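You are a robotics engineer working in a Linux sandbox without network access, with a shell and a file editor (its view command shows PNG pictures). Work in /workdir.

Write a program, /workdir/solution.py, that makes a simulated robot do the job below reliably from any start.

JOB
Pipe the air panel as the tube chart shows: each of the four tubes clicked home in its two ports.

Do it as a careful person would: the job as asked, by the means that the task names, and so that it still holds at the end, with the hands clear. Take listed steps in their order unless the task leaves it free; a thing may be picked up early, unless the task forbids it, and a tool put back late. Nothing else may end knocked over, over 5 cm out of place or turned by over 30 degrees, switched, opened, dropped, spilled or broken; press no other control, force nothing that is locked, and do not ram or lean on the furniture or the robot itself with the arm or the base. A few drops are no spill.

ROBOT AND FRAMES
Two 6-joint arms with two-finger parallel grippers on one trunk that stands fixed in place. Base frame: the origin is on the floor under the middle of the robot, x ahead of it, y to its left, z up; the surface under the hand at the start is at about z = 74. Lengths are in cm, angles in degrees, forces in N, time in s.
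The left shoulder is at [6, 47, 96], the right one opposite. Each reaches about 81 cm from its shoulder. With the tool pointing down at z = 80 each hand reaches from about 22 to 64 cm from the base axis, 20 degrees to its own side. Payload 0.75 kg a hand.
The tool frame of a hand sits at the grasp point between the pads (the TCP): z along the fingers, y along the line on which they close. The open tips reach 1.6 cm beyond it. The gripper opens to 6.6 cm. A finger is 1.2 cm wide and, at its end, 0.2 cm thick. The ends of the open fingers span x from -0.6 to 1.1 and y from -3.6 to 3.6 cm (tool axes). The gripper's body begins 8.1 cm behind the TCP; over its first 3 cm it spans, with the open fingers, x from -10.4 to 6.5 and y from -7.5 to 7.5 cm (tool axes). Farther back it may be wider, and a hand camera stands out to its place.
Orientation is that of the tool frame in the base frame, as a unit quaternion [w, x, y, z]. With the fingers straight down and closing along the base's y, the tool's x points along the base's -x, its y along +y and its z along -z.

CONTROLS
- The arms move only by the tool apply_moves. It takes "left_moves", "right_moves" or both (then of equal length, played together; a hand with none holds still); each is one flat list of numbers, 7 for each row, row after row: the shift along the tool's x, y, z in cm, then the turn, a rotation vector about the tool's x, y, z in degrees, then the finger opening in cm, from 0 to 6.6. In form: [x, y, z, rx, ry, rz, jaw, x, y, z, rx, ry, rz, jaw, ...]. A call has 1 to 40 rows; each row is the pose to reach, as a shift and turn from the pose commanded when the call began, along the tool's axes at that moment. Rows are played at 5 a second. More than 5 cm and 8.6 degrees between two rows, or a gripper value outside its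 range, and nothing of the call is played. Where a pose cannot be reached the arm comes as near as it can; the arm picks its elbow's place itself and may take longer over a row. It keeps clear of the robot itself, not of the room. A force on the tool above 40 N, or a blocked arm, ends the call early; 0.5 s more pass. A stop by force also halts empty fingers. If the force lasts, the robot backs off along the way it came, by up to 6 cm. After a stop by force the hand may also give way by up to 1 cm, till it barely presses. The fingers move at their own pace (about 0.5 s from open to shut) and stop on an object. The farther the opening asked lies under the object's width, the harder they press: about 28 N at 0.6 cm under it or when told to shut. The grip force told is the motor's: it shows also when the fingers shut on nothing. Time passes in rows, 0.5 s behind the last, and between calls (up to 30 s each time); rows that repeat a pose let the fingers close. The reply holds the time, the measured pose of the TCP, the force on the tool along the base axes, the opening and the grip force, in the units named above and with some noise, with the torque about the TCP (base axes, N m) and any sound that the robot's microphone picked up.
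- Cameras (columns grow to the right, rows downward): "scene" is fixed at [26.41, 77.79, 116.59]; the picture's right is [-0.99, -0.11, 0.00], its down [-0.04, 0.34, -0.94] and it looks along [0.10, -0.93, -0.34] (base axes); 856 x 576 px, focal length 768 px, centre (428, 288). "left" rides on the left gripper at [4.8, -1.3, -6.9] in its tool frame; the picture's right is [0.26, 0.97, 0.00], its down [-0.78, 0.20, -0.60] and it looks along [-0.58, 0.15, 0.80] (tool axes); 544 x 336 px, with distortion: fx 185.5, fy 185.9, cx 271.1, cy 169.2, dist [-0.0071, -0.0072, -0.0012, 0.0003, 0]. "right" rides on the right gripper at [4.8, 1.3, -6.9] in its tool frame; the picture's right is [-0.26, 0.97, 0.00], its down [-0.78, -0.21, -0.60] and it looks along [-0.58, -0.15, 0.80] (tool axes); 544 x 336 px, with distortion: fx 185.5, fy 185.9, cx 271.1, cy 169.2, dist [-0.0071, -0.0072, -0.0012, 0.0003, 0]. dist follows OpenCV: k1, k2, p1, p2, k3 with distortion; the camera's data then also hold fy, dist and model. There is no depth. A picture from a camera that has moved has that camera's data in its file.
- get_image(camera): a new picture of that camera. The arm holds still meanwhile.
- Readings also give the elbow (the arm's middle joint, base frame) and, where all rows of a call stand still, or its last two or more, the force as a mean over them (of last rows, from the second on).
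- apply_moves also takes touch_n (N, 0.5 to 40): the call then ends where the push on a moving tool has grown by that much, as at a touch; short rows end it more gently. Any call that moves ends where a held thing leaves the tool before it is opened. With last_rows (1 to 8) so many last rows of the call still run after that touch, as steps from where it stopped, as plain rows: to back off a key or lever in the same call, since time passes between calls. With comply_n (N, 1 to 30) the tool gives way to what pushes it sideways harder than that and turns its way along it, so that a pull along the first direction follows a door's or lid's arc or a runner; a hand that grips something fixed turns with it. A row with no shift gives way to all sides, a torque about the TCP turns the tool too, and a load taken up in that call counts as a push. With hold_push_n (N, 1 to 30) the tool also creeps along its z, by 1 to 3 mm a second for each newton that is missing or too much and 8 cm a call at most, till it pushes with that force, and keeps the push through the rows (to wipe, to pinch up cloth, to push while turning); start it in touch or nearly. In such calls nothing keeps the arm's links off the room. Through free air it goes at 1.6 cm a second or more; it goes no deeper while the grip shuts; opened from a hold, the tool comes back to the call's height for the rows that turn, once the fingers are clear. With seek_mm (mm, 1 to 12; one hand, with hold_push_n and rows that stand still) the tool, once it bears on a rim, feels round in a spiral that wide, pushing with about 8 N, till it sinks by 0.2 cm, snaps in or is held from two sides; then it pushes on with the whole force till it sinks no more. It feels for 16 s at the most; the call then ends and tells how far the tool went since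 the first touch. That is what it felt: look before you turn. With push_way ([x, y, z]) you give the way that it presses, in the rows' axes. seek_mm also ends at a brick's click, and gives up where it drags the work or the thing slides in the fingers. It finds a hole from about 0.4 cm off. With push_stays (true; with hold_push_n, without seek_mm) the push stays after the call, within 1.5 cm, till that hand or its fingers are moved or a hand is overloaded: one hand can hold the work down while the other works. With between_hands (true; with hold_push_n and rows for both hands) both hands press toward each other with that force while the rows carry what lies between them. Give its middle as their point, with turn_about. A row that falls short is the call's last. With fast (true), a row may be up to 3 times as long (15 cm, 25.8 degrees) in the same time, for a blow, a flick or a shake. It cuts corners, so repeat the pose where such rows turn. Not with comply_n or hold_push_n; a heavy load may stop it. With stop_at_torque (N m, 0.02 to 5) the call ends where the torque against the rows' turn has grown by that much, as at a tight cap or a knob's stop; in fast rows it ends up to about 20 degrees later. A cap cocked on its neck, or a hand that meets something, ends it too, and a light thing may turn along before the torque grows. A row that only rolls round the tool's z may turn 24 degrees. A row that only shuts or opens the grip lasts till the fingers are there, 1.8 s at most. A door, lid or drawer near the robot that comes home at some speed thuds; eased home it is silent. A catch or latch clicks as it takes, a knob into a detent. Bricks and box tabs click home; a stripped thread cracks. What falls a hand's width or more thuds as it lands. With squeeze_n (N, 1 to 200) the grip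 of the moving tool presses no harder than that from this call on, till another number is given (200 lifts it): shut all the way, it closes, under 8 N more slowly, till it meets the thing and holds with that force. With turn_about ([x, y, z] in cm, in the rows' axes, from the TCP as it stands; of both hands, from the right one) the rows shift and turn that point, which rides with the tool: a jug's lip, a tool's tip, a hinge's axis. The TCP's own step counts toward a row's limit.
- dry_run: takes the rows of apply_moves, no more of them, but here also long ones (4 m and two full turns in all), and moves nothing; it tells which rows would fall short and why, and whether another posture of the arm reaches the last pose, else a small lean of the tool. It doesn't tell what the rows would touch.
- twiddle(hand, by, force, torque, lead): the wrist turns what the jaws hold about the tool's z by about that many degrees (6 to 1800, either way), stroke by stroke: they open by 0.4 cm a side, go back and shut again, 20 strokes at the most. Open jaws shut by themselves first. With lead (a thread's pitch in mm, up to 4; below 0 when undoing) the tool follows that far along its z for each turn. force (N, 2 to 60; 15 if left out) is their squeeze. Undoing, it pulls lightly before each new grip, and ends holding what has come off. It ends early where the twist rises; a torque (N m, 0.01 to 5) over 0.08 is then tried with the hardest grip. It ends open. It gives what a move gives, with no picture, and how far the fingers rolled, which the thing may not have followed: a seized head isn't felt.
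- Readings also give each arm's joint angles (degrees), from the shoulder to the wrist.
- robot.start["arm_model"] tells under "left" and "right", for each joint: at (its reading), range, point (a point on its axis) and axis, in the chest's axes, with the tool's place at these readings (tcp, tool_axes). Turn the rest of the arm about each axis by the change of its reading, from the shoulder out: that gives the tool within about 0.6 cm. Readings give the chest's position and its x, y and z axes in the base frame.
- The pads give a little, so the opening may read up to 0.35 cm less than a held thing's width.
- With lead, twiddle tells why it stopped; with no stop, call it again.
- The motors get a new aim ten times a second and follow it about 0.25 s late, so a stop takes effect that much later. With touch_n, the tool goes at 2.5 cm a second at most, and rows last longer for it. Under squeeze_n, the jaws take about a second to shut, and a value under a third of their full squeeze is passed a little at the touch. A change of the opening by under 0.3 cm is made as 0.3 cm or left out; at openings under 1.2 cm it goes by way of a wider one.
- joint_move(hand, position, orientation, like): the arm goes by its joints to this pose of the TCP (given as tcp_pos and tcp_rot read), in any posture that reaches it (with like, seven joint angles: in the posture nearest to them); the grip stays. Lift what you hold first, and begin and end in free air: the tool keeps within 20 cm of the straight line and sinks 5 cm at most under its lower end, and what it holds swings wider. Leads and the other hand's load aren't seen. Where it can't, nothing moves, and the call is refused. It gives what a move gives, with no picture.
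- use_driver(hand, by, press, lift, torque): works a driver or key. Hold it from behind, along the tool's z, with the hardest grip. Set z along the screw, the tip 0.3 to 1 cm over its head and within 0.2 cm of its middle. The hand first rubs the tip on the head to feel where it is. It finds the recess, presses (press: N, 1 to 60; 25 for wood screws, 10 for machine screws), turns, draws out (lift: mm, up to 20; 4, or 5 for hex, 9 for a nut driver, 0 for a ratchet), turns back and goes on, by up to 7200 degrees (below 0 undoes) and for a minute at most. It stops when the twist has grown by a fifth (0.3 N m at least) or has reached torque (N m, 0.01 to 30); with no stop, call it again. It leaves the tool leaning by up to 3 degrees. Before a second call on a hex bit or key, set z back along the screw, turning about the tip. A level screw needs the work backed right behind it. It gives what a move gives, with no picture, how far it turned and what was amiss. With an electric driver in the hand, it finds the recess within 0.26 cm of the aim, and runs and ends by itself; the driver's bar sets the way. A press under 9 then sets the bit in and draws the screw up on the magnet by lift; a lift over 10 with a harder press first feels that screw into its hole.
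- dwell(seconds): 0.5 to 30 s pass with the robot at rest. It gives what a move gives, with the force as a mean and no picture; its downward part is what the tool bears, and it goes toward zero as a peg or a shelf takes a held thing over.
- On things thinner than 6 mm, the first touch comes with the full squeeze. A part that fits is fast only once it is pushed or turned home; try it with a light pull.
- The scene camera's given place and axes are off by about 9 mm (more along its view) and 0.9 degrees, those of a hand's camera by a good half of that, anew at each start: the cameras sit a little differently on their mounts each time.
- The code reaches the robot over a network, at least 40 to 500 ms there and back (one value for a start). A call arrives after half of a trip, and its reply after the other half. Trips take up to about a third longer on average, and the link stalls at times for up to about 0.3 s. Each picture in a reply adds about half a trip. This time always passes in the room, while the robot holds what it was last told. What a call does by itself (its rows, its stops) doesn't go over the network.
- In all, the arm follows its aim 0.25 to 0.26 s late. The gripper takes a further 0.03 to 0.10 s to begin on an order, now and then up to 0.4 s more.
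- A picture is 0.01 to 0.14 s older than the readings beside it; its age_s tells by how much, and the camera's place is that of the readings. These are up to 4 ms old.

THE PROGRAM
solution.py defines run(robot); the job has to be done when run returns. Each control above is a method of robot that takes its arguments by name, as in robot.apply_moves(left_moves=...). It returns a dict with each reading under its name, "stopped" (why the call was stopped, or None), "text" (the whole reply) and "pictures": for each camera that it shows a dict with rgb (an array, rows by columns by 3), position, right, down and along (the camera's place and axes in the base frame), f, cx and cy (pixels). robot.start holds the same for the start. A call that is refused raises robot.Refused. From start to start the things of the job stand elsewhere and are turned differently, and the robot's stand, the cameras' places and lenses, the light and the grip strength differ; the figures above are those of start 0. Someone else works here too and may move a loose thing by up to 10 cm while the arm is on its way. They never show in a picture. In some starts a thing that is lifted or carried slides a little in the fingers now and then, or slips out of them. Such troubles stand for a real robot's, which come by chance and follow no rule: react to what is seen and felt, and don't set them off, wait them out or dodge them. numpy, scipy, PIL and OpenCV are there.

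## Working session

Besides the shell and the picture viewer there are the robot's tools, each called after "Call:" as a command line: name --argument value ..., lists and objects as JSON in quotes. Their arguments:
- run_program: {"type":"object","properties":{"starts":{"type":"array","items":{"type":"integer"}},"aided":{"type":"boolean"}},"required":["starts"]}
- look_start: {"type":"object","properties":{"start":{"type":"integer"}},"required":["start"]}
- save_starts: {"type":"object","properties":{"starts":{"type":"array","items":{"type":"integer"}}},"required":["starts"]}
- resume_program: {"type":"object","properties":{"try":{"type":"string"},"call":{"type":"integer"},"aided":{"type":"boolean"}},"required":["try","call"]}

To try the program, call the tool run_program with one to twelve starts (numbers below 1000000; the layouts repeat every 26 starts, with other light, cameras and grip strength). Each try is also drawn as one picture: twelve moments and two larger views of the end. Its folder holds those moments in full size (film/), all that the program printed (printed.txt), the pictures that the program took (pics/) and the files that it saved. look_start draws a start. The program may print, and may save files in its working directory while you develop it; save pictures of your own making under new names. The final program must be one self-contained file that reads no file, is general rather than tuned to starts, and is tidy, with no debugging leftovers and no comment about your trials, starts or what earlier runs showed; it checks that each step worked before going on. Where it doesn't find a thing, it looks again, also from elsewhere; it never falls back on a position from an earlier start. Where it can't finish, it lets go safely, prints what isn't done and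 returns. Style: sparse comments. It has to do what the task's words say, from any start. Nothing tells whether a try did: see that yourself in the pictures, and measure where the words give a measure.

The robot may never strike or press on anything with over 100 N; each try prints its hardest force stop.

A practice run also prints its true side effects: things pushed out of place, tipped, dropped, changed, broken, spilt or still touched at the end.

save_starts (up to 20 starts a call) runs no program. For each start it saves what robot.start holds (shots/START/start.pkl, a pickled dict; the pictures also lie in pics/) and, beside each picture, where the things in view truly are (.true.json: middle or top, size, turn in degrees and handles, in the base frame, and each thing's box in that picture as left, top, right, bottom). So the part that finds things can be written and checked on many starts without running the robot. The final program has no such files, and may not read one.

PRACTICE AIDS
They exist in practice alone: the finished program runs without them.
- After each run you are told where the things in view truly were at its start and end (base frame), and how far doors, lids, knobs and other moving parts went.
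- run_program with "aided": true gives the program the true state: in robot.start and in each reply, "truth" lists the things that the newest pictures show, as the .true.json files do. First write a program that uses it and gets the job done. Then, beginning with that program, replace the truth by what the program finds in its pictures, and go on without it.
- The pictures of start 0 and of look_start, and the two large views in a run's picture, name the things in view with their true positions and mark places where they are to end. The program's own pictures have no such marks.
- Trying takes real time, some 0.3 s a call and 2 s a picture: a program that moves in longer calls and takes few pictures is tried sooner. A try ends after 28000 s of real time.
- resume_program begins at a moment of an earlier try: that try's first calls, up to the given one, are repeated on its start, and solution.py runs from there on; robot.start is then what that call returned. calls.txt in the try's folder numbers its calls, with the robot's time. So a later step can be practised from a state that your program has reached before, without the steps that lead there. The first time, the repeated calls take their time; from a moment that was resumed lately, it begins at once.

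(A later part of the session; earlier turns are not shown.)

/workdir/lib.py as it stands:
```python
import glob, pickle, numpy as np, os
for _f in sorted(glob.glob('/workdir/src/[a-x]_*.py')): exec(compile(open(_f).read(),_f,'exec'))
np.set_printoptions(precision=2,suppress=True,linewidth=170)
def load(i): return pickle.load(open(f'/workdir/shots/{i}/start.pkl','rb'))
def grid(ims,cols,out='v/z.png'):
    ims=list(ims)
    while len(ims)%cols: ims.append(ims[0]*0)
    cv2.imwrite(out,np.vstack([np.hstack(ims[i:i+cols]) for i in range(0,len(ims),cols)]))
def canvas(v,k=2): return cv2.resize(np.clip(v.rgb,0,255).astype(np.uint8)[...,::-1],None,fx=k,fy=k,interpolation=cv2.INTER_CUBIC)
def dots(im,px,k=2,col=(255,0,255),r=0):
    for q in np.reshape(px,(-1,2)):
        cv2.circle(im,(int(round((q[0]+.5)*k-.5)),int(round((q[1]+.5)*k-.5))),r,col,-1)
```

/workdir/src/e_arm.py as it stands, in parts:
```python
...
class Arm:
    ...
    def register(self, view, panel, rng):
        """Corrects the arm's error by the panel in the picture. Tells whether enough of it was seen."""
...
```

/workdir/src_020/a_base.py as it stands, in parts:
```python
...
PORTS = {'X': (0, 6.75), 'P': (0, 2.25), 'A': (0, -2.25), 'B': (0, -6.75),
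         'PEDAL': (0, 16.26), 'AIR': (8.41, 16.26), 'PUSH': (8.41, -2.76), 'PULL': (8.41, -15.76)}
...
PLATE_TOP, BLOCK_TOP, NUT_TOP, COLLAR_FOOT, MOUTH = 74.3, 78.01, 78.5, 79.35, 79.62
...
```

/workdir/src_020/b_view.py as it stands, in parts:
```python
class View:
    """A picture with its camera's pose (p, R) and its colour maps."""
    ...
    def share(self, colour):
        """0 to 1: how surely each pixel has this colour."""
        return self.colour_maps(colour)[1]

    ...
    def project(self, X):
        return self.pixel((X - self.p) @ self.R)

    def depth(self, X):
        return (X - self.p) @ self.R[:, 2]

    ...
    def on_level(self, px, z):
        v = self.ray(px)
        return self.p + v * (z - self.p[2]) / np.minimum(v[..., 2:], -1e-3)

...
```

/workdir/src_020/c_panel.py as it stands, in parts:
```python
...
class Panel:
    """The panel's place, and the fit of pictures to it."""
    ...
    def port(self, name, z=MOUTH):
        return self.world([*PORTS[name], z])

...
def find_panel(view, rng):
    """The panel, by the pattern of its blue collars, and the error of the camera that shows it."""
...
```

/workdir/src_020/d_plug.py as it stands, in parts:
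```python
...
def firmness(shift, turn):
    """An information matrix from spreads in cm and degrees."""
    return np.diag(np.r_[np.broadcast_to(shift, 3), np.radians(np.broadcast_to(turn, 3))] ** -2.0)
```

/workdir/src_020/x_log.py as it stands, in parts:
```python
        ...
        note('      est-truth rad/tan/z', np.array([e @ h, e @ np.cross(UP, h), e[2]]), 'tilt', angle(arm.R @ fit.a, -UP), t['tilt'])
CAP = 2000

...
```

Call:
run_program --starts '[283,284,285,261,266,262,268,260,265,267,270,274]'

```text
start 283: the program ran to its end; ended at 998 s after 496 calls; force stops 0; side effects: none; picture: runs/024_start283/film.png
truly, at the start (base frame, cm): blue air tube middle [33.8, 3.5, 74.4]; blue tube plug middle [34.3, 19.9, 74.7], turned 6.0 degrees; blue tube plug middle [33.2, -12.9, 74.7], turned 6.0 degrees; yellow air tube middle [26.2, 4.4, 74.4]; yellow tube plug middle [28.8, 20.6, 74.7], turned -3.0 degrees; yellow tube plug middle [23.0, -11.7, 74.7], turned -3.0 degrees; red air tube middle [37.7, 8.6, 74.4]; red tube plug middle [37.8, 25.0, 74.7], turned 5.0 degrees; red tube plug middle [37.5, -7.8, 74.7], turned 3.0 degrees; green air tube middle [34.9, -7.3, 74.4]; green tube plug middle [36.4, 9.1, 74.7], turned 30.0 degrees; green tube plug middle [32.9, -23.6, 74.7], turned 5.0 degrees; service box middle [40.5, 47.5, 75.8], turned -90.0 degrees; magnet ring middle [28.5, -44.5, 74.4], turned -90.0 degrees; stepped seal middle [38.5, -44.5, 74.5], turned -90.0 degrees; cylinder barrel middle [50.0, -44.5, 78.8], turned -90.0 degrees
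truly, at the end (base frame, cm): blue air tube middle [51.8, 9.3, 88.1]; blue tube plug middle [55.7, 16.0, 80.2], turned -147.0 degrees; blue tube plug middle [47.3, 2.0, 80.2], turned 25.0 degrees; yellow air tube middle [47.2, 11.2, 88.7]; yellow tube plug middle [47.3, 16.0, 80.2], turned -152.0 degrees; yellow tube plug middle [47.3, 6.5, 80.2], turned -61.0 degrees; red air tube middle [51.7, -2.6, 88.8]; red tube plug middle [47.3, -2.5, 80.2], turned 180.0 degrees; red tube plug middle [55.7, -3.0, 80.2], turned 51.0 degrees; green air tube middle [51.4, -11.4, 88.5]; green tube plug middle [47.3, -7.0, 80.2], turned -155.0 degrees; green tube plug middle [55.7, -16.0, 80.2], turned 157.0 degrees; magnet ring middle [28.5, -44.5, 74.4], turned -90.0 degrees; stepped seal middle [38.5, -44.5, 74.5], turned -90.0 degrees; cylinder barrel middle [50.0, -44.5, 78.8], turned -90.0 degrees; service box middle [40.5, 47.5, 75.8], turned -90.0 degrees
green tube: the plug has slid in the fingers
All four tubes are clicked home.

start 284: the program ran to its end; ended at 850 s after 417 calls; force stops 0; side effects: none; picture: runs/024_start284/film.png
truly, at the start (base frame, cm): blue air tube middle [33.5, 11.8, 74.4]; blue tube plug middle [30.9, 28.0, 74.7], turned 16.0 degrees; blue tube plug middle [35.9, -4.4, 74.7], turned 17.0 degrees; yellow air tube middle [25.1, 10.2, 74.4]; yellow tube plug middle [25.4, 26.6, 74.7], turned 5.0 degrees; yellow tube plug middle [24.1, -6.2, 74.7], turned 5.0 degrees; red air tube middle [37.7, 3.8, 74.4]; red tube plug middle [38.1, 20.2, 74.7], turned 5.0 degrees; red tube plug middle [37.3, -12.6, 74.7], turned 2.0 degrees; green air tube middle [29.6, -2.3, 74.4]; green tube plug middle [30.8, 14.0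, 74.7], turned 31.0 degrees; green tube plug middle [27.9, -18.6, 74.7], turned 6.0 degrees; stepped seal middle [38.5, -39.5, 74.5], turned -90.0 degrees; magnet ring middle [28.5, -39.5, 74.4], turned -90.0 degrees; cylinder barrel middle [50.0, -39.5, 78.8], turned -90.0 degrees; service box middle [40.5, 52.5, 75.8], turned -90.0 degrees
truly, at the end (base frame, cm): blue air tube middle [51.9, 14.1, 88.1]; blue tube plug middle [55.7, 21.0, 80.2], turned 148.0 degrees; blue tube plug middle [47.3, 7.0, 80.2], turned 24.0 degrees; yellow air tube middle [47.3, 16.2, 88.7]; yellow tube plug middle [47.3, 21.0, 80.2], turned -151.0 degrees; yellow tube plug middle [47.3, 11.5, 80.2], turned -56.0 degrees; red air tube middle [51.7, 2.5, 88.7]; red tube plug middle [47.3, 2.5, 80.2], turned -160.0 degrees; red tube plug middle [55.7, 2.0, 80.2], turned 12.0 degrees; green air tube middle [51.9, -6.5, 88.6]; green tube plug middle [47.3, -2.0, 80.2], turned -161.0 degrees; green tube plug middle [55.7, -11.0, 80.2], turned 19.0 degrees; magnet ring middle [28.5, -39.5, 74.4], turned -90.0 degrees; stepped seal middle [38.5, -39.5, 74.5], turned -90.0 degrees; cylinder barrel middle [50.0, -39.5, 78.8], turned -90.0 degrees
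All four tubes are clicked home.

start 285: the program ran to its end; ended at 778 s after 412 calls; force stops 0; side effects: none; picture: runs/024_start285/film.png
truly, at the start (base frame, cm): blue air tube middle [32.0, -7.4, 74.4]; blue tube plug middle [30.9, 8.9, 74.7], turned 167.0 degrees; blue tube plug middle [34.5, -23.6, 74.7], turned 162.0 degrees; yellow air tube middle [25.8, -6.2, 74.4]; yellow tube plug middle [27.2, 10.1, 74.7], turned 1.0 degrees; yellow tube plug middle [23.7, -22.5, 74.7], turned 1.0 degrees; red air tube middle [39.1, -1.1, 74.4]; red tube plug middle [36.8, 15.1, 74.7], turned -166.0 degrees; red tube plug middle [40.2, -17.4, 74.7], turned 4.0 degrees; green air tube middle [30.7, -6.0, 74.7]; green tube plug middle [35.1, 9.6, 74.7], turned -24.0 degrees; green tube plug middle [30.2, -22.3, 74.8], turned -175.0 degrees; service box middle [40.5, 37.5, 75.8], turned -90.0 degrees; cylinder barrel middle [50.0, -54.5, 78.8], turned -90.0 degrees; magnet ring middle [28.5, -54.5, 74.4], turned -90.0 degrees; stepped seal middle [38.5, -54.5, 74.5], turned -90.0 degrees
truly, at the end (base frame, cm): blue air tube middle [51.8, -0.9, 88.1]; blue tube plug middle [55.7, 6.0, 80.2], turned 180.0 degrees; blue tube plug middle [47.3, -8.0, 80.2], turned -23.0 degrees; yellow air tube middle [47.2, 0.9, 88.7]; yellow tube plug middle [47.3, 6.0, 80.2], turned 158.0 degrees; yellow tube plug middle [47.3, -3.5, 80.2], turned -90.0 degrees; red air tube middle [51.7, -12.6, 88.8]; red tube plug middle [47.3, -12.5, 80.2], turned 165.0 degrees; red tube plug middle [55.7, -13.0, 80.2], turned 92.0 degrees; green air tube middle [51.6, -21.3, 88.5]; green tube plug middle [55.7, -26.0, 80.2], turned -46.0 degrees; green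 tube plug middle [47.3, -17.0, 80.2], turned -3.0 degrees; service box middle [40.5, 37.5, 75.8], turned -90.0 degrees; magnet ring middle [28.5, -54.5, 74.4], turned -90.0 degrees; stepped seal middle [38.5, -54.5, 74.5], turned -90.0 degrees
All four tubes are clicked home.

start 261: the program ran to its end; ended at 788 s after 440 calls; force stops 0; side effects: none; picture: runs/024_start261/film.png
truly, at the start (base frame, cm): blue air tube middle [33.6, 8.8, 74.4]; blue tube plug middle [33.6, 25.2, 74.7], turned 6.0 degrees; blue tube plug middle [33.6, -7.6, 74.7], turned 4.0 degrees; yellow air tube middle [35.0, -1.2, 74.7]; yellow tube plug middle [31.6, 14.9, 74.8], turned 98.0 degrees; yellow tube plug middle [37.6, -17.3, 74.7], turned 152.0 degrees; red air tube middle [40.1, 15.6, 74.4]; red tube plug middle [40.8, 32.0, 74.7], turned 3.0 degrees; red tube plug middle [39.4, -0.8, 74.7], turned 1.0 degrees; green air tube middle [29.5, 1.8, 74.4]; green tube plug middle [28.2, 18.1, 74.7], turned 56.0 degrees; green tube plug middle [30.2, -14.6, 74.7], turned 14.0 degrees; tube chart middle [73.1, 9.8, 87.3], turned -94.0 degrees; service box middle [40.5, 57.5, 75.8], turned -90.0 degrees; magnet ring middle [28.5, -34.5, 74.4], turned -90.0 degrees
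truly, at the end (base frame, cm): blue air tube middle [51.8, 19.2, 88.1]; blue tube plug middle [55.7, 26.0, 80.2], turned 172.0 degrees; blue tube plug middle [47.3, 12.0, 80.2], turned 24.0 degrees; yellow air tube middle [48.5, 20.0, 88.5]; yellow tube plug middle [47.3, 26.0, 80.2], turned -110.0 degrees; yellow tube plug middle [47.3, 16.5, 80.2], turned -51.0 degrees; red air tube middle [51.7, 7.4, 88.7]; red tube plug middle [47.3, 7.5, 80.2], turned -153.0 degrees; red tube plug middle [55.7, 7.0, 80.2], turned 5.0 degrees; green air tube middle [51.7, -1.5, 88.6]; green tube plug middle [47.3, 3.0, 80.2], turned -158.0 degrees; green tube plug middle [55.7, -6.0, 80.2], turned -5.0 degrees; magnet ring middle [28.5, -34.5, 74.4], turned -90.0 degrees; stepped seal middle [38.5, -34.5, 74.5], turned -90.0 degrees; cylinder barrel middle [50.0, -34.5, 78.8], turned -90.0 degrees
All four tubes are clicked home.

start 266: the program ran to its end; ended at 929 s after 487 calls; force stops 0; side effects: none; picture: runs/024_start266/film.png
truly, at the start (base frame, cm): blue air tube middle [36.7, 0.7, 74.4]; blue tube plug middle [36.7, 17.1, 74.7], turned -2.0 degrees; blue tube plug middle [35.5, -15.7, 74.7], turned -7.0 degrees; yellow air tube middle [31.9, 16.7, 74.4]; yellow tube plug middle [30.7, 33.1, 74.7], turned 6.0 degrees; yellow tube plug middle [32.5, 0.3, 74.7], turned 7.0 degrees; red air tube middle [45.7, -0.2, 74.4]; red tube plug middle [45.7, 16.2, 74.7], turned 6.0 degrees; red tube plug middle [45.5, -16.6, 74.7], turned 3.0 degrees; green air tube middle [38.3, 15.9, 74.6]; green tube plug middle [41.1, 32.1, 74.8], turned -7.0 degrees; green tube plug middle [34.7, -0.1, 74.7], turned 165.0 degrees; magnet ring middle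 [33.5, -34.5, 74.4], turned -90.0 degrees; stepped seal middle [43.5, -34.5, 74.5], turned -90.0 degrees; cylinder barrel middle [55.0, -34.5, 78.8], turned -90.0 degrees
truly, at the end (base frame, cm): blue air tube middle [56.9, 19.1, 88.1]; blue tube plug middle [60.7, 26.0, 80.2], turned 176.0 degrees; blue tube plug middle [52.3, 12.0, 80.2], turned 1.0 degrees; yellow air tube middle [52.8, 21.0, 88.7]; yellow tube plug middle [52.3, 26.0, 80.2], turned 120.0 degrees; yellow tube plug middle [52.3, 16.5, 80.2], turned -19.0 degrees; red air tube middle [56.8, 7.1, 88.8]; red tube plug middle [60.7, 7.0, 80.2], turned 122.0 degrees; red tube plug middle [52.3, 7.5, 80.2], turned 22.0 degrees; green air tube middle [56.9, -1.5, 88.7]; green tube plug middle [52.3, 3.0, 80.2], turned 114.0 degrees; green tube plug middle [60.7, -6.0, 80.2], turned 45.0 degrees; magnet ring middle [33.5, -34.5, 74.4], turned -90.0 degrees; stepped seal middle [43.5, -34.5, 74.5], turned -90.0 degrees; cylinder barrel middle [55.0, -34.5, 78.8], turned -90.0 degrees
red tube: the plug has slid in the fingers
All four tubes are clicked home.

start 262: the program ran to its end; ended at 1027 s after 582 calls; force stops 0; side effects: none; picture: runs/024_start262/film.png
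truly, at the start (base frame, cm): blue air tube middle [35.4, -17.8, 74.7]; blue tube plug middle [35.2, -1.4, 74.8], turned 87.0 degrees; blue tube plug middle [36.6, -34.1, 74.7], turned 3.0 degrees; yellow air tube middle [33.0, -0.8, 74.4]; yellow tube plug middle [33.8, 15.6, 74.7], turned 3.0 degrees; yellow tube plug middle [31.5, -17.1, 74.7], turned 0.0 degrees; red air tube middle [35.9, -8.2, 74.4]; red tube plug middle [40.0, 7.7, 74.8], turned 168.0 degrees; red tube plug middle [31.4, -23.9, 74.8], turned -15.0 degrees; green air tube middle [52.9, 3.9, 77.0]; green tube plug middle [40.2, -4.9, 75.3], turned -63.0 degrees; green tube plug middle [66.2, 13.0, 74.8], turned 128.0 degrees; cylinder barrel middle [50.0, -49.5, 78.8], turned -90.0 degrees; stepped seal middle [38.5, -49.5, 74.5], turned -90.0 degrees; magnet ring middle [28.5, -49.5, 74.4], turned -90.0 degrees
truly, at the end (base frame, cm): blue air tube middle [51.2, 4.0, 88.1]; blue tube plug middle [55.7, 11.0, 80.2], turned -33.0 degrees; blue tube plug middle [47.3, -3.0, 80.2], turned -43.0 degrees; yellow air tube middle [48.0, 5.9, 88.6]; yellow tube plug middle [47.3, 1.5, 80.2], turned -169.0 degrees; yellow tube plug middle [47.3, 11.0, 80.2], turned 32.0 degrees; red air tube middle [51.7, -7.6, 88.7]; red tube plug middle [47.3, -7.5, 80.2], turned -161.0 degrees; red tube plug middle [55.7, -8.0, 80.2], turned 5.0 degrees; green air tube middle [50.7, -17.2, 88.4]; green tube plug middle [55.7, -21.0, 80.2], turned 59.0 degrees; green tube plug middle [47.3, -12.0, 80.2], turned -104.0 degrees; magnet ring middle [28.5, -49.5, 74.4], turned -90.0 degrees; service box middle [40.5, 42.5, 75.8], turned -90.0 degrees; stepped seal middle [38.5, -49.5, 74.5], turned -90.0 degrees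; cylinder barrel middle [50.0, -49.5, 78.8], turned -90.0 degrees
green tube: the fingers missed the plug
green tube: the hand did not settle at the plug
All four tubes are clicked home.

start 268: the program ran to its end; ended at 11 s after 12 calls; force stops 0; side effects: none; picture: runs/024_start268/film.png
truly, at the start (base frame, cm): blue air tube middle [34.8, 16.6, 74.4]; blue tube plug middle [34.0, 33.0, 74.7], turned 16.0 degrees; blue tube plug middle [35.4, 0.3, 74.7], turned 16.0 degrees; yellow air tube middle [27.0, 17.6, 74.4]; yellow tube plug middle [28.7, 34.0, 74.7], turned 1.0 degrees; yellow tube plug middle [24.8, 1.4, 74.7], turned -10.0 degrees; red air tube middle [40.0, 9.2, 76.2]; red tube plug middle [36.0, 21.7, 74.7], turned -7.0 degrees; red tube plug middle [51.7, 8.8, 76.8], turned -84.0 degrees; green air tube middle [38.7, 1.0, 74.9]; green tube plug middle [28.0, 8.7, 74.9], turned -95.0 degrees; green tube plug middle [38.2, -13.2, 74.8], turned -20.0 degrees; magnet ring middle [28.5, -34.5, 74.4], turned -90.0 degrees; stepped seal middle [38.5, -34.5, 74.5], turned -90.0 degrees; cylinder barrel middle [50.0, -34.5, 78.8], turned -90.0 degrees
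truly, at the end (base frame, cm): blue air tube middle [34.8, 16.6, 74.4]; blue tube plug middle [34.0, 33.0, 74.7], turned 16.0 degrees; blue tube plug middle [35.4, 0.3, 74.7], turned 16.0 degrees; yellow air tube middle [27.0, 17.6, 74.4]; yellow tube plug middle [28.7, 34.0, 74.7], turned 1.0 degrees; yellow tube plug middle [24.8, 1.4, 74.7], turned -10.0 degrees; red air tube middle [40.0, 9.2, 76.2]; red tube plug middle [36.0, 21.7, 74.7], turned -7.0 degrees; red tube plug middle [51.7, 8.8, 76.8], turned -84.0 degrees; green air tube middle [38.7, 1.0, 74.9]; green tube plug middle [28.0, 8.7, 74.9], turned -95.0 degrees; green tube plug middle [38.2, -13.2, 74.8], turned -20.0 degrees; magnet ring middle [28.5, -34.5, 74.4], turned -90.0 degrees; bumper ring middle [26.8, -48.0, 74.4], turned -90.0 degrees; stepped seal middle [38.5, -34.5, 74.5], turned -90.0 degrees; cylinder base middle [38.7, -48.0, 76.2], turned -90.0 degrees
Stopped: the panel was not found
Not done: the red plug in A, the red plug in PUSH, the green plug in B, the green plug in PULL, the blue plug in P, the blue plug in AIR, the yellow plug in X, the yellow plug in PEDAL

start 260: the program ran to its end; ended at 753 s after 408 calls; force stops 0; side effects: none; picture: runs/024_start260/film.png
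truly, at the start (base frame, cm): blue air tube middle [34.1, -13.1, 74.4]; blue tube plug middle [33.2, 3.2, 74.7], turned 11.0 degrees; blue tube plug middle [35.0, -29.5, 74.7], turned 11.0 degrees; yellow air tube middle [29.2, 4.8, 74.6]; yellow tube plug middle [33.4, 20.6, 74.7], turned -7.0 degrees; yellow tube plug middle [24.8, -11.0, 74.8], turned 78.0 degrees; red air tube middle [38.2, -6.0, 74.4]; red tube plug middle [38.3, 10.4, 74.7], turned 5.0 degrees; red tube plug middle [38.1, -22.4, 74.7], turned 3.0 degrees; green air tube middle [26.5, -5.5, 74.4]; green tube plug middle [27.1, 10.9, 74.7], turned 57.0 degrees; green tube plug middle [25.3, -21.9, 74.7], turned 6.0 degrees
truly, at the end (base frame, cm): blue air tube middle [51.9, 9.1, 88.1]; blue tube plug middle [55.7, 16.0, 80.2], turned 158.0 degrees; blue tube plug middle [47.3, 2.0, 80.2], turned 23.0 degrees; yellow air tube middle [47.3, 11.1, 88.7]; yellow tube plug middle [47.3, 16.0, 80.2], turned -152.0 degrees; yellow tube plug middle [47.3, 6.5, 80.2], turned -42.0 degrees; red air tube middle [51.7, -2.7, 88.7]; red tube plug middle [47.3, -2.5, 80.2], turned -158.0 degrees; red tube plug middle [55.7, -3.0, 80.2], turned 3.0 degrees; green air tube middle [51.8, -11.5, 88.6]; green tube plug middle [47.3, -7.0, 80.2], turned -160.0 degrees; green tube plug middle [55.7, -16.0, 80.2], turned -2.0 degrees; magnet ring middle [28.5, -44.5, 74.4], turned -90.0 degrees; stepped seal middle [38.5, -44.5, 74.5], turned -90.0 degrees; cylinder barrel middle [50.0, -44.5, 78.8], turned -90.0 degrees; service box middle [40.5, 47.5, 75.8], turned -90.0 degrees
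All four tubes are clicked home.

start 265: the program ran to its end; ended at 967 s after 542 calls; force stops 0; side effects: none; picture: runs/024_start265/film.png
truly, at the start (base frame, cm): blue air tube middle [32.3, 0.9, 74.4]; blue tube plug middle [31.4, 17.3, 74.7], turned -180.0 degrees; blue tube plug middle [33.2, -15.5, 74.7], turned 2.0 degrees; yellow air tube middle [29.5, 14.5, 75.1]; yellow tube plug middle [33.5, 30.0, 74.8], turned 174.0 degrees; yellow tube plug middle [21.3, 0.7, 74.7], turned -36.0 degrees; red air tube middle [38.9, 0.3, 74.4]; red tube plug middle [39.4, 16.7, 74.7], turned 4.0 degrees; red tube plug middle [38.3, -16.1, 74.7], turned 2.0 degrees; green air tube middle [28.9, 10.3, 74.4]; green tube plug middle [28.6, 26.7, 74.7], turned 53.0 degrees; green tube plug middle [28.6, -6.1, 74.7], turned 11.0 degrees; service box middle [40.5, 57.5, 75.8], turned -90.0 degrees; magnet ring middle [28.5, -34.5, 74.4], turned -90.0 degrees; stepped seal middle [38.5, -34.5, 74.5], turned -90.0 degrees; cylinder barrel middle [50.0, -34.5, 78.8], turned -90.0 degrees
truly, at the end (base frame, cm): blue air tube middle [51.6, 19.2, 88.1]; blue tube plug middle [55.7, 26.0, 80.2], turned -168.0 degrees; blue tube plug middle [47.3, 12.0, 80.2], turned -24.0 degrees; yellow air tube middle [46.8, 20.8, 88.8]; yellow tube plug middle [47.3, 16.5, 80.2], turned 73.0 degrees; yellow tube plug middle [47.3, 26.0, 80.2], turned -37.0 degrees; red air tube middle [51.8, 7.1, 88.8]; red tube plug middle [55.7, 7.0, 80.2], turned 85.0 degrees; red tube plug middle [47.3, 7.5, 80.2], turned 23.0 degrees; green air tube middle [51.3, -1.5, 88.5]; green tube plug middle [55.7, -6.0, 80.2], turned -32.0 degrees; green tube plug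 middle [47.3, 3.0, 80.2], turned -23.0 degrees; magnet ring middle [28.5, -34.5, 74.4], turned -90.0 degrees; stepped seal middle [38.5, -34.5, 74.5], turned -90.0 degrees; cylinder barrel middle [50.0, -34.5, 78.8], turned -90.0 degrees
yellow tube: the plug is not where it was
yellow tube: the plug has slid in the fingers
All four tubes are clicked home.

start 267: the program ran to its end; ended at 2189 s after 1554 calls; force stops 16, the hardest at 54 N; side effects: none; picture: runs/024_start267/film.png
truly, at the start (base frame, cm): blue air tube middle [39.1, -11.2, 74.6]; blue tube plug middle [31.3, 2.9, 74.8], turned -133.0 degrees; blue tube plug middle [43.9, -26.8, 74.8], turned 16.0 degrees; yellow air tube middle [26.6, -11.4, 74.4]; yellow tube plug middle [24.2, 4.8, 74.7], turned 15.0 degrees; yellow tube plug middle [28.4, -27.7, 74.7], turned 15.0 degrees; red air tube middle [37.6, 4.1, 74.4]; red tube plug middle [36.9, 20.4, 74.7], turned 14.0 degrees; red tube plug middle [38.3, -12.3, 74.7], turned 2.0 degrees; green air tube middle [30.4, 0.7, 74.4]; green tube plug middle [29.8, 17.1, 74.7], turned 140.0 degrees; green tube plug middle [30.5, -15.7, 74.7], turned 10.0 degrees; cylinder barrel middle [50.0, -44.5, 78.8], turned -90.0 degrees; stepped seal middle [38.5, -44.5, 74.5], turned -90.0 degrees; magnet ring middle [28.5, -44.5, 74.4], turned -90.0 degrees; service box middle [40.5, 47.5, 75.8], turned -90.0 degrees
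truly, at the end (base frame, cm): blue air tube middle [37.8, 7.7, 82.6]; blue tube plug middle [47.3, 2.0, 80.2], turned 179.0 degrees; blue tube plug middle [25.2, 12.3, 74.9], turned 95.0 degrees; yellow air tube middle [26.6, -11.4, 74.4]; yellow tube plug middle [24.0, 4.8, 74.7], turned 11.0 degrees; yellow tube plug middle [28.4, -27.7, 74.7], turned 11.0 degrees; red air tube middle [55.6, -2.5, 85.6]; red tube plug middle [55.7, -3.0, 80.2], turned -86.0 degrees; red tube plug middle [47.3, -2.5, 80.2], turned 24.0 degrees; green air tube middle [51.1, -11.8, 88.5]; green tube plug middle [47.3, -7.0, 80.2], turned -45.0 degrees; green tube plug middle [55.7, -16.0, 80.2], turned -89.0 degrees; magnet ring middle [28.5, -44.5, 74.4], turned -90.0 degrees; stepped seal middle [38.5, -44.5, 74.5], turned -90.0 degrees; cylinder barrel middle [50.0, -44.5, 78.8], turned -90.0 degrees; service box middle [40.5, 47.5, 75.8], turned -90.0 degrees
stopped in row 9 (left hand): the force on the tool passed its limit at 41 N (the readings are from after the stop); the commanded pose is now the measured one
blue tube: stopped in row 6 (left hand): the force on the tool passed its limit at 40 N (the readings are from after the stop); the commanded pose is now the measured one
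blue tube: stopped in row 6 (left hand): the force on the tool passed its limit at 43 N (the readings are from after the stop); the commanded pose is now the measured one
blue tube: the plug is not where it was
blue tube: stopped in row 8 (left hand): the force on the tool passed its limit at 40 N (the readings are from after the stop); the commanded pose is now the measured one
blue tube: something is in the way of the fingers
blue tube: something is in the way of the fingers
blue tube: something is in the way of the fingers
blue tube: something is in the way of the fingers
blue tube: stopped in row 5 (left hand): the force on the tool passed its limit at 54 N (the readings are from after the stop); the commanded pose is now the measured one
blue tube: something is in the way of the fingers
blue tube: stopped in row 7 (left hand): the force on the tool passed its limit at 40 N (the readings are from after the stop); the commanded pose is now the measured one
blue tube: stopped in row 7 (left hand): the force on the tool passed its limit at 40 N (the readings are from after the stop); the commanded pose is now the measured one
blue tube: stopped in row 8 (left hand): the force on the tool passed its limit at 40 N (the readings are from after the stop); the commanded pose is now the measured one
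blue tube: stopped in row 6 (left hand): the force on the tool passed its limit at 43 N (the readings are from after the stop); the commanded pose is now the measured one
blue tube: something is in the way of the fingers
blue tube: stopped in row 7 (left hand): the force on the tool passed its limit at 40 N (the readings are from after the stop); the commanded pose is now the measured one
blue tube: stopped in row 6 (left hand): the force on the tool passed its limit at 47 N (the readings are from after the stop); the commanded pose is now the measured one
blue tube: stopped in row 5 (left hand): the force on the tool passed its limit at 46 N (the readings are from after the stop); the commanded pose is now the measured one
blue tube: the plug is not where it was
Not done: the blue plug in AIR, the yellow plug in X, the yellow plug in PEDAL

start 270: the program ran to its end; ended at 771 s after 411 calls; force stops 0; side effects: none; picture: runs/024_start270/film.png
truly, at the start (base frame, cm): blue air tube middle [33.6, -19.0, 74.4]; blue tube plug middle [33.9, -2.6, 74.7], turned 6.0 degrees; blue tube plug middle [33.1, -35.4, 74.7], turned 7.0 degrees; yellow air tube middle [24.0, -14.5, 74.4]; yellow tube plug middle [24.4, 1.9, 74.7], turned 5.0 degrees; yellow tube plug middle [22.9, -30.9, 74.7], turned 5.0 degrees; red air tube middle [39.6, -12.0, 74.4]; red tube plug middle [39.4, 4.5, 74.7], turned 7.0 degrees; red tube plug middle [39.8, -28.4, 74.7], turned 4.0 degrees; green air tube middle [30.4, -3.8, 74.4]; green tube plug middle [32.2, 12.5, 74.7], turned 46.0 degrees; green tube plug middle [28.0, -20.1, 74.7], turned 3.0 degrees; cylinder barrel middle [50.0, -54.5, 78.8], turned -90.0 degrees; tube chart middle [72.7, -5.6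, 87.3], turned -93.0 degrees; stepped seal middle [38.5, -54.5, 74.5], turned -90.0 degrees; magnet ring middle [28.5, -54.5, 74.4], turned -90.0 degrees
truly, at the end (base frame, cm): blue air tube middle [51.8, -0.9, 88.1]; blue tube plug middle [55.7, 6.0, 80.2], turned -174.0 degrees; blue tube plug middle [47.3, -8.0, 80.2], turned 23.0 degrees; yellow air tube middle [47.2, 1.0, 88.7]; yellow tube plug middle [47.3, 6.0, 80.2], turned -132.0 degrees; yellow tube plug middle [47.3, -3.5, 80.2], turned -83.0 degrees; red air tube middle [51.7, -12.5, 88.7]; red tube plug middle [47.3, -12.5, 80.2], turned -158.0 degrees; red tube plug middle [55.7, -13.0, 80.2], turned 6.0 degrees; green air tube middle [51.7, -21.6, 88.6]; green tube plug middle [47.3, -17.0, 80.2], turned -158.0 degrees; green tube plug middle [55.7, -26.0, 80.2], turned 1.0 degrees; service box middle [40.5, 37.5, 75.8], turned -90.0 degrees; magnet ring middle [28.5, -54.5, 74.4], turned -90.0 degrees; stepped seal middle [38.5, -54.5, 74.5], turned -90.0 degrees; cylinder barrel middle [50.0, -54.5, 78.8], turned -90.0 degrees
All four tubes are clicked home.

start 274: the program ran to its end; ended at 870 s after 478 calls; force stops 0; side effects: none; picture: runs/024_start274/film.png
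truly, at the start (base frame, cm): blue air tube middle [33.2, -2.2, 74.4]; blue tube plug middle [30.4, 14.0, 74.7], turned 17.0 degrees; blue tube plug middle [35.8, -18.3, 74.7], turned 17.0 degrees; yellow air tube middle [23.3, -20.5, 74.4]; yellow tube plug middle [23.1, -4.1, 74.7], turned -15.0 degrees; yellow tube plug middle [23.2, -37.0, 74.8], turned -179.0 degrees; red air tube middle [37.5, -3.7, 74.4]; red tube plug middle [35.5, 12.6, 74.7], turned 13.0 degrees; red tube plug middle [39.5, -19.9, 74.7], turned 11.0 degrees; green air tube middle [27.6, -15.1, 74.4]; green tube plug middle [27.4, 1.3, 74.8], turned 175.0 degrees; green tube plug middle [30.1, -31.2, 74.8], turned 17.0 degrees; cylinder barrel middle [50.0, -54.5, 78.8], turned -90.0 degrees; stepped seal middle [38.5, -54.5, 74.5], turned -90.0 degrees; tube chart middle [74.3, -20.7, 87.3], turned -91.0 degrees; magnet ring middle [28.5, -54.5, 74.4], turned -90.0 degrees
truly, at the end (base frame, cm): blue air tube middle [52.2, -0.9, 88.1]; blue tube plug middle [55.7, 6.0, 80.2], turned 119.0 degrees; blue tube plug middle [47.3, -8.0, 80.2], turned 22.0 degrees; yellow air tube middle [47.3, 1.3, 88.7]; yellow tube plug middle [47.3, 6.0, 80.2], turned -142.0 degrees; yellow tube plug middle [47.3, -3.5, 80.2], turned -31.0 degrees; red air tube middle [51.7, -12.6, 88.8]; red tube plug middle [47.3, -12.5, 80.2], turned 149.0 degrees; red tube plug middle [55.7, -13.0, 80.2], turned 108.0 degrees; green air tube middle [51.5, -21.6, 88.5]; green tube plug middle [55.7, -26.0, 80.2], turned -6.0 degrees; green tube plug middle [47.3, -17.0, 80.2], turned -22.0 degrees; service box middle [40.5, 37.5, 75.8], turned -90.0 degrees; magnet ring middle [28.5, -54.5, 74.4], turned -90.0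 degrees; stepped seal middle [38.5, -54.5, 74.5], turned -90.0 degrees; cylinder barrel middle [50.0, -54.5, 78.8], turned -90.0 degrees
blue tube: the plug has slid in the fingers
All four tubes are clicked home.
```

```bash
cd /workdir && ls runs/024_start268 runs/024_start268/pics; ls runs/024_start267; ls runs/024_start267/pics | wc -l; head -c 1500 runs/024_start267/calls.txt
```

```text
runs/024_start268:
calls.txt
film
film.png
pics
printed.txt
solution.py

runs/024_start268/pics:
000_left.json
000_left.png
000_right.json
000_right.png
000_scene.json
000_scene.png
004_scene.json
004_scene.png
007_scene.json
007_scene.png
010_scene.json
010_scene.png
013_scene.json
013_scene.png
calls.txt
film
film.png
pics
printed.txt
solution.py
956
1 5.5 s dry_run
2 5.6 s dry_run
3 8.0 s apply_moves
4 8.1 s dry_run
5 13.2 s apply_moves
6 13.3 s get_image
7 14.7 s apply_moves
8 16.3 s apply_moves
9 16.4 s dry_run
10 20.6 s apply_moves
11 21.6 s apply_moves
12 21.7 s dry_run
13 24.1 s apply_moves
14 24.1 s get_image
15 24.3 s get_image
16 24.7 s get_image
17 25.1 s dry_run
18 26.9 s apply_moves
19 26.9 s dry_run
20 28.7 s apply_moves
21 28.8 s get_image
22 29.0 s get_image
23 29.3 s get_image
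24 34.1 s dry_run
25 34.1 s dry_run
26 37.1 s apply_moves
27 37.2 s dry_run
28 43.2 s apply_moves
29 43.3 s get_image
30 46.2 s apply_moves
31 46.2 s get_image
32 48.7 s apply_moves
33 51.2 s apply_moves
34 52.4 s apply_moves
35 54.6 s apply_moves
36 54.6 s get_image
37 55.0 s dry_run
38 58.0 s apply_moves
39 58.0 s get_image
40 58.5 s dry_run
41 67.1 s apply_moves
42 73.4 s apply_moves
43 73.5 s get_image
44 76.2 s apply_moves
45 78.2 s apply_moves
46 79.8 s apply_moves
47 80.0 s dry_run
48 87.2 s apply_moves
49 88.2 s apply_moves
50 88.2 s dry_run
51 90.8 s apply_moves
52 90.9 s get_image
53 91.0 s get_image
54 91.4 s get_image
55 94.0 s dry_run
56 94.0 s dry_run
57 96.6 s apply_moves
58 96.7 s dry_run
59 103.9 s apply_moves
60 103.9 s get_image
61 106.8 s apply_moves
62 106.9 s get_image
63 109.2 s apply_moves
64 110.2 s apply_moves
65 112.0 s apply_moves
66 112.2 s dry_run
67 119.8 s apply_moves
68 120.7 s apply_moves
69 120.8 s dry_run
70 123.2 s apply_moves
71 123.2 s get_image
72 123.4 s get_image
73 123.8 s get_image
74 124.2
```

View /workdir/runs/024_start267/film.png

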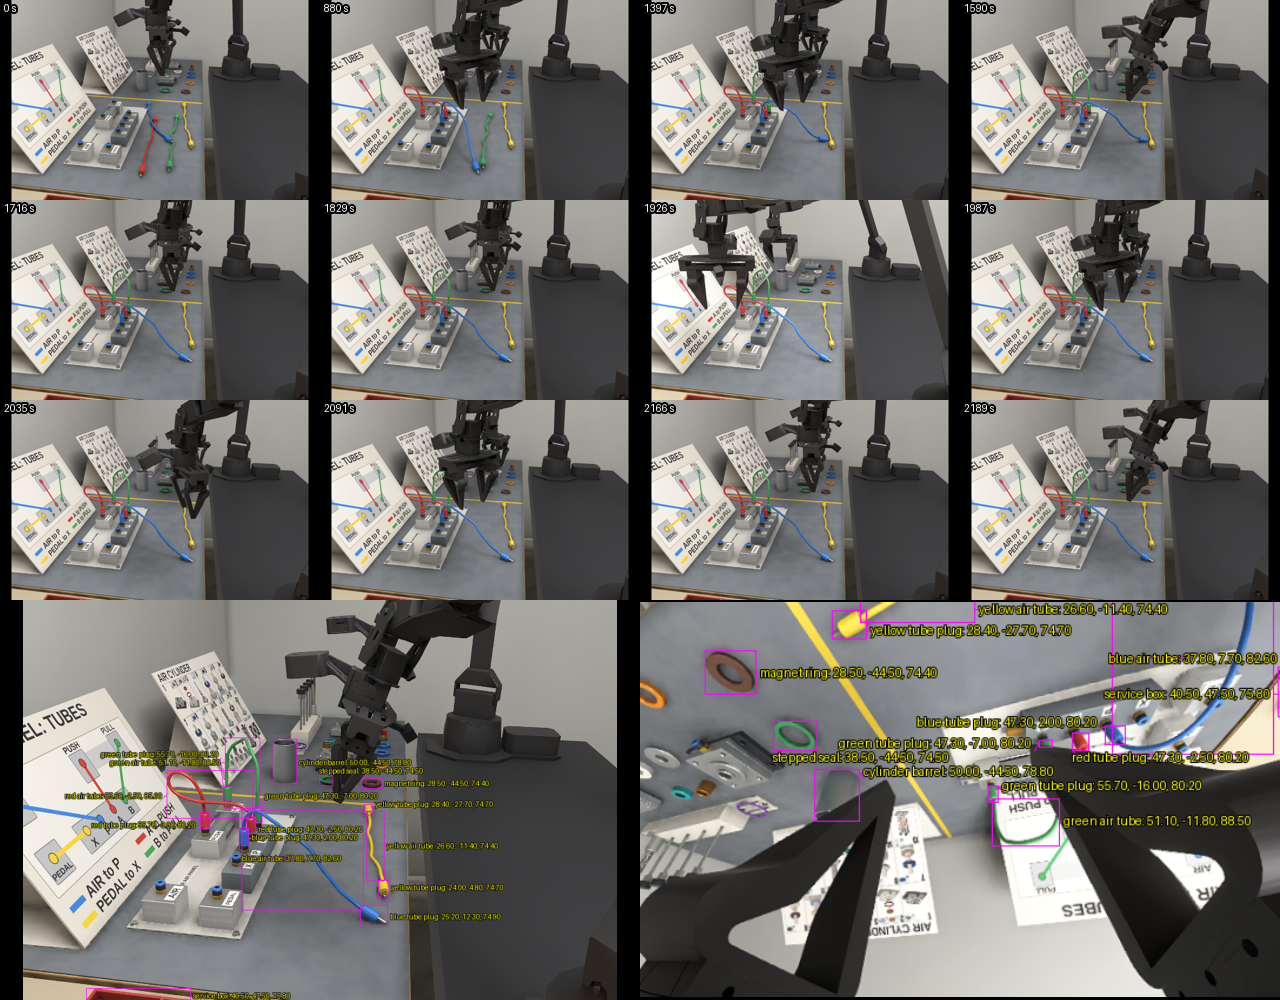

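View /workdir/runs/024_start268/pics/004_scene.png

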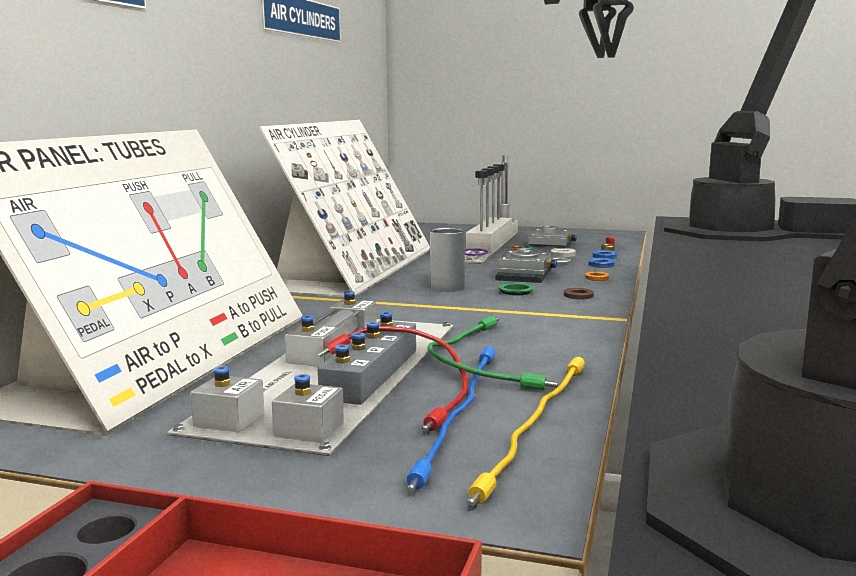

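```bash
cd /workdir && cat runs/024_start268/pics/004_scene.json | head -c 600; echo; cat rp.py | head -30; grep -n -v -E 'dry_run|get_image' runs/024_start267/calls.txt | grep -v 'apply_moves$' | head -30
```

```text
{"position": [15.67, 89.62, 104.7], "right": [-0.9596, -0.2814, 0.0], "down": [-0.0569, 0.194, -0.9794], "along": [0.2756, -0.9398, -0.2021], "f": 791.3, "cx": 428.0, "cy": 288.0, "age_s": 0.071}
from lib import *
import re
class Replay:
    """Plays a logged run back to the job."""
    class Refused(Exception): pass
    class End(BaseException): pass
    def __init__(self, d, upto=10**9):
        self.log=pickle.load(open(f'runs/{d}/log.pkl','rb')); self.start=self.log[0][2]; self.i=0; self.k=0; self.upto=upto
        self.files=sorted((f for f in glob.glob(f'runs/{d}/pics/*.png') if not f.split('/')[-1].startswith('000_')),key=lambda f:int(f.split('/')[-1].split('_')[0]))
    def __getattr__(self,name):
        def g(**kw):
            self.i+=1
            if self.i>=len(self.log) or self.i>self.upto: raise Replay.End()
            n,k,out=self.log[self.i]
            if n!=name or k.get('camera')!=kw.get('camera'): print('diverged at',self.i,n,name); raise Replay.End()
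            if name=='get_image':
                out=dict(out); c=kw['camera']; out['pictures']={c:dict(out['pictures'][c],rgb=cv2.imread(self.files[self.k])[...,::-1].copy())}; self.k+=1
            return out
        return g
349:349 561.5 s joint_move
376:376 592.6 s joint_move
401:401 625.8 s joint_move
442:442 678.8 s joint_move
496:496 755.0 s joint_move
563:563 860.1 s joint_move
867:867 1355.8 s joint_move
1036:1036 1563.4 s joint_move
1130:1130 1684.7 s joint_move
1157:1157 1713.4 s joint_move
1185:1185 1744.6 s joint_move
1212:1212 1774.7 s joint_move
1298:1298 1882.1 s joint_move
1367:1367 1978.2 s joint_move
1448:1448 2072.8 s joint_move
1526:1526 2163.0 s joint_move
```

```bash
cd /workdir && cat > t12.py <<'E'
from lib import *
import json,sys
def pic(f):
    j=json.load(open(f+'.json')); j['rgb']=cv2.imread(f+'.png')[...,::-1].copy(); return j
view=View(pic('runs/024_start268/pics/004_scene'))
rng=np.random.default_rng(0)
_, _, stats, centres = cv2.connectedComponentsWithStats((view.share('blue') > 0.4).astype(np.uint8))
spots = view.on_level(centres[1:], MOUTH - 0.1)
size = stats[1:, 2:4].max(1) * view.depth(spots) / view.f[0]
for c,s,z,st in zip(centres[1:],spots,size,stats[1:]):
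    if st[4]>5: print(c,s,round(z,2),st[2:])
print(find_panel(view,rng))
P=Panel([47.3,9.8],0)
print(view.project(np.array([P.port(n) for n in PORTS])))
print(P.register(view,np.linalg.inv(firmness(1,.9)),rng)[::2])
E
python3 t12.py
```

```text
[133.51   1.3 ] [ 14614.63 -20140.52   3517.02] 734.22 [26  5 77]
[301.44  17.77] [ 10582.32 -22552.37   3222.2 ] 2203.31 [  74   39 1304]
[293.53  14.32] [ 10784.7  -22443.91   3314.15] 148.46 [ 5  5 19]
[ 95.35 253.75] [123.09 -41.19  79.52] 27.09 [136  63 752]
[574.8 237.3] [ 33.96 -91.83  79.52] 0.91 [ 3  4 10]
[602.91 258.37] [ 25.66 -63.97  79.52] 5.58 [ 29  18 412]
[554.57 263.38] [ 33.84 -55.72  79.52] 1.3 [ 4  7 21]
[349.06 293.34] [ 60.42 -20.2   79.52] 1.37 [ 9  5 35]
[385.65 314.44] [50.52 -8.83 79.52] 1.63 [12  6 66]
[306.94 318.36] [59.81 -3.8  79.52] 1.73 [13  6 67]
[372.5  324.81] [50.26 -2.99 79.52] 1.54 [12  5 54]
[358.33 335.84] [50.03  2.59 79.52] 1.58 [13  7 67]
[342.27 348.18] [49.83  8.19 79.52] 1.61 [14  7 71]
[485.78 356.84] [33.25  6.94 79.52] 2.77 [ 19  25 273]
[107.64 372.78] [69.63 23.6  79.52] 2.69 [ 26  18 228]
[221.68 370.  ] [58.79 19.43 79.52] 1.68 [16  8 94]
[301.92 378.4 ] [49.51 19.63 79.52] 1.52 [15  8 95]
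[438.4 441.4] [31.85 31.43 79.52] 9.34 [  72  115 1236]
(None, None)
[[334.05 370.44]
 [350.19 358.45]
 [364.83 347.58]
 [378.17 337.67]
 [293.83 400.31]
 [213.72 391.89]
 [299.79 340.92]
 [341.9  315.98]]
(array([ 0.49, -0.74, -0.48,  0.03,  0.  ,  0.01]), 264)
```

```bash
cd /workdir && sed -i 's/^CAP = 2000/CAP = 1000/' src/x_log.py && ./mk.sh main.py && tail -8 solution.py
```

```text
    except Trouble as trouble: note('!!!! trouble', what, trouble)
plain_run = run
def run(robot):
    robot = Log(robot)
    try:
        plain_run(robot)
    finally:
        robot.save(); open('notes.txt', 'w').write('\n'.join(NOTES))
```

Call:
run_program --starts '[267]' --aided true

```text
start 267: the program ran to its end; ended at 1022 s after 678 calls; force stops 1, the hardest at 42 N; side effects: none; picture: runs/025_start267/film.png
truly, at the start (base frame, cm): blue air tube middle [39.1, -11.2, 74.6]; blue tube plug middle [31.3, 2.9, 74.8], turned -133.0 degrees; blue tube plug middle [43.9, -26.8, 74.8], turned 16.0 degrees; yellow air tube middle [26.6, -11.4, 74.4]; yellow tube plug middle [24.2, 4.8, 74.7], turned 15.0 degrees; yellow tube plug middle [28.4, -27.7, 74.7], turned 15.0 degrees; red air tube middle [37.6, 4.1, 74.4]; red tube plug middle [36.9, 20.4, 74.7], turned 14.0 degrees; red tube plug middle [38.3, -12.3, 74.7], turned 2.0 degrees; green air tube middle [30.4, 0.7, 74.4]; green tube plug middle [29.8, 17.1, 74.7], turned 140.0 degrees; green tube plug middle [30.5, -15.7, 74.7], turned 10.0 degrees; cylinder barrel middle [50.0, -44.5, 78.8], turned -90.0 degrees; stepped seal middle [38.5, -44.5, 74.5], turned -90.0 degrees; magnet ring middle [28.5, -44.5, 74.4], turned -90.0 degrees; service box middle [40.5, 47.5, 75.8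], turned -90.0 degrees
truly, at the end (base frame, cm): blue air tube middle [38.9, 7.7, 83.2]; blue tube plug middle [47.3, 2.0, 80.2], turned -135.0 degrees; blue tube plug middle [31.7, 17.3, 74.9], turned 39.0 degrees; yellow air tube middle [26.6, -11.4, 74.4]; yellow tube plug middle [24.2, 4.8, 74.7], turned 12.0 degrees; yellow tube plug middle [28.4, -27.7, 74.7], turned 14.0 degrees; red air tube middle [56.1, -2.6, 84.4]; red tube plug middle [55.7, -3.0, 80.2], turned -129.0 degrees; red tube plug middle [47.3, -2.5, 80.2], turned 23.0 degrees; green air tube middle [43.4, -15.7, 83.7]; green tube plug middle [47.3, -7.0, 80.2], turned -159.0 degrees; green tube plug middle [34.2, -22.1, 75.2], turned -75.0 degrees; magnet ring middle [28.5, -44.5, 74.4], turned -90.0 degrees; stepped seal middle [38.5, -44.5, 74.5], turned -90.0 degrees; cylinder barrel middle [50.0, -44.5, 78.8], turned -90.0 degrees; service box middle [40.5, 47.5, 75.8], turned -90.0 degrees
blue tube: the plug cannot be taken this way
red tube: something is in the way of the fingers
blue tube: the plug has slid in the fingers
blue tube: the fingers missed the plug
blue tube: the fingers missed the plug
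blue tube: the fingers missed the plug
blue tube: the fingers missed the plug
blue tube: the fingers missed the plug
blue tube: something is in the way of the fingers
blue tube: out of reach
blue tube: stopped in row 6 (left hand): the force on the tool passed its limit at 42 N (the readings are from after the stop); the commanded pose is now the measured one
Not done: the green plug in PULL, the blue plug in AIR, the yellow plug in X, the yellow plug in PEDAL
```

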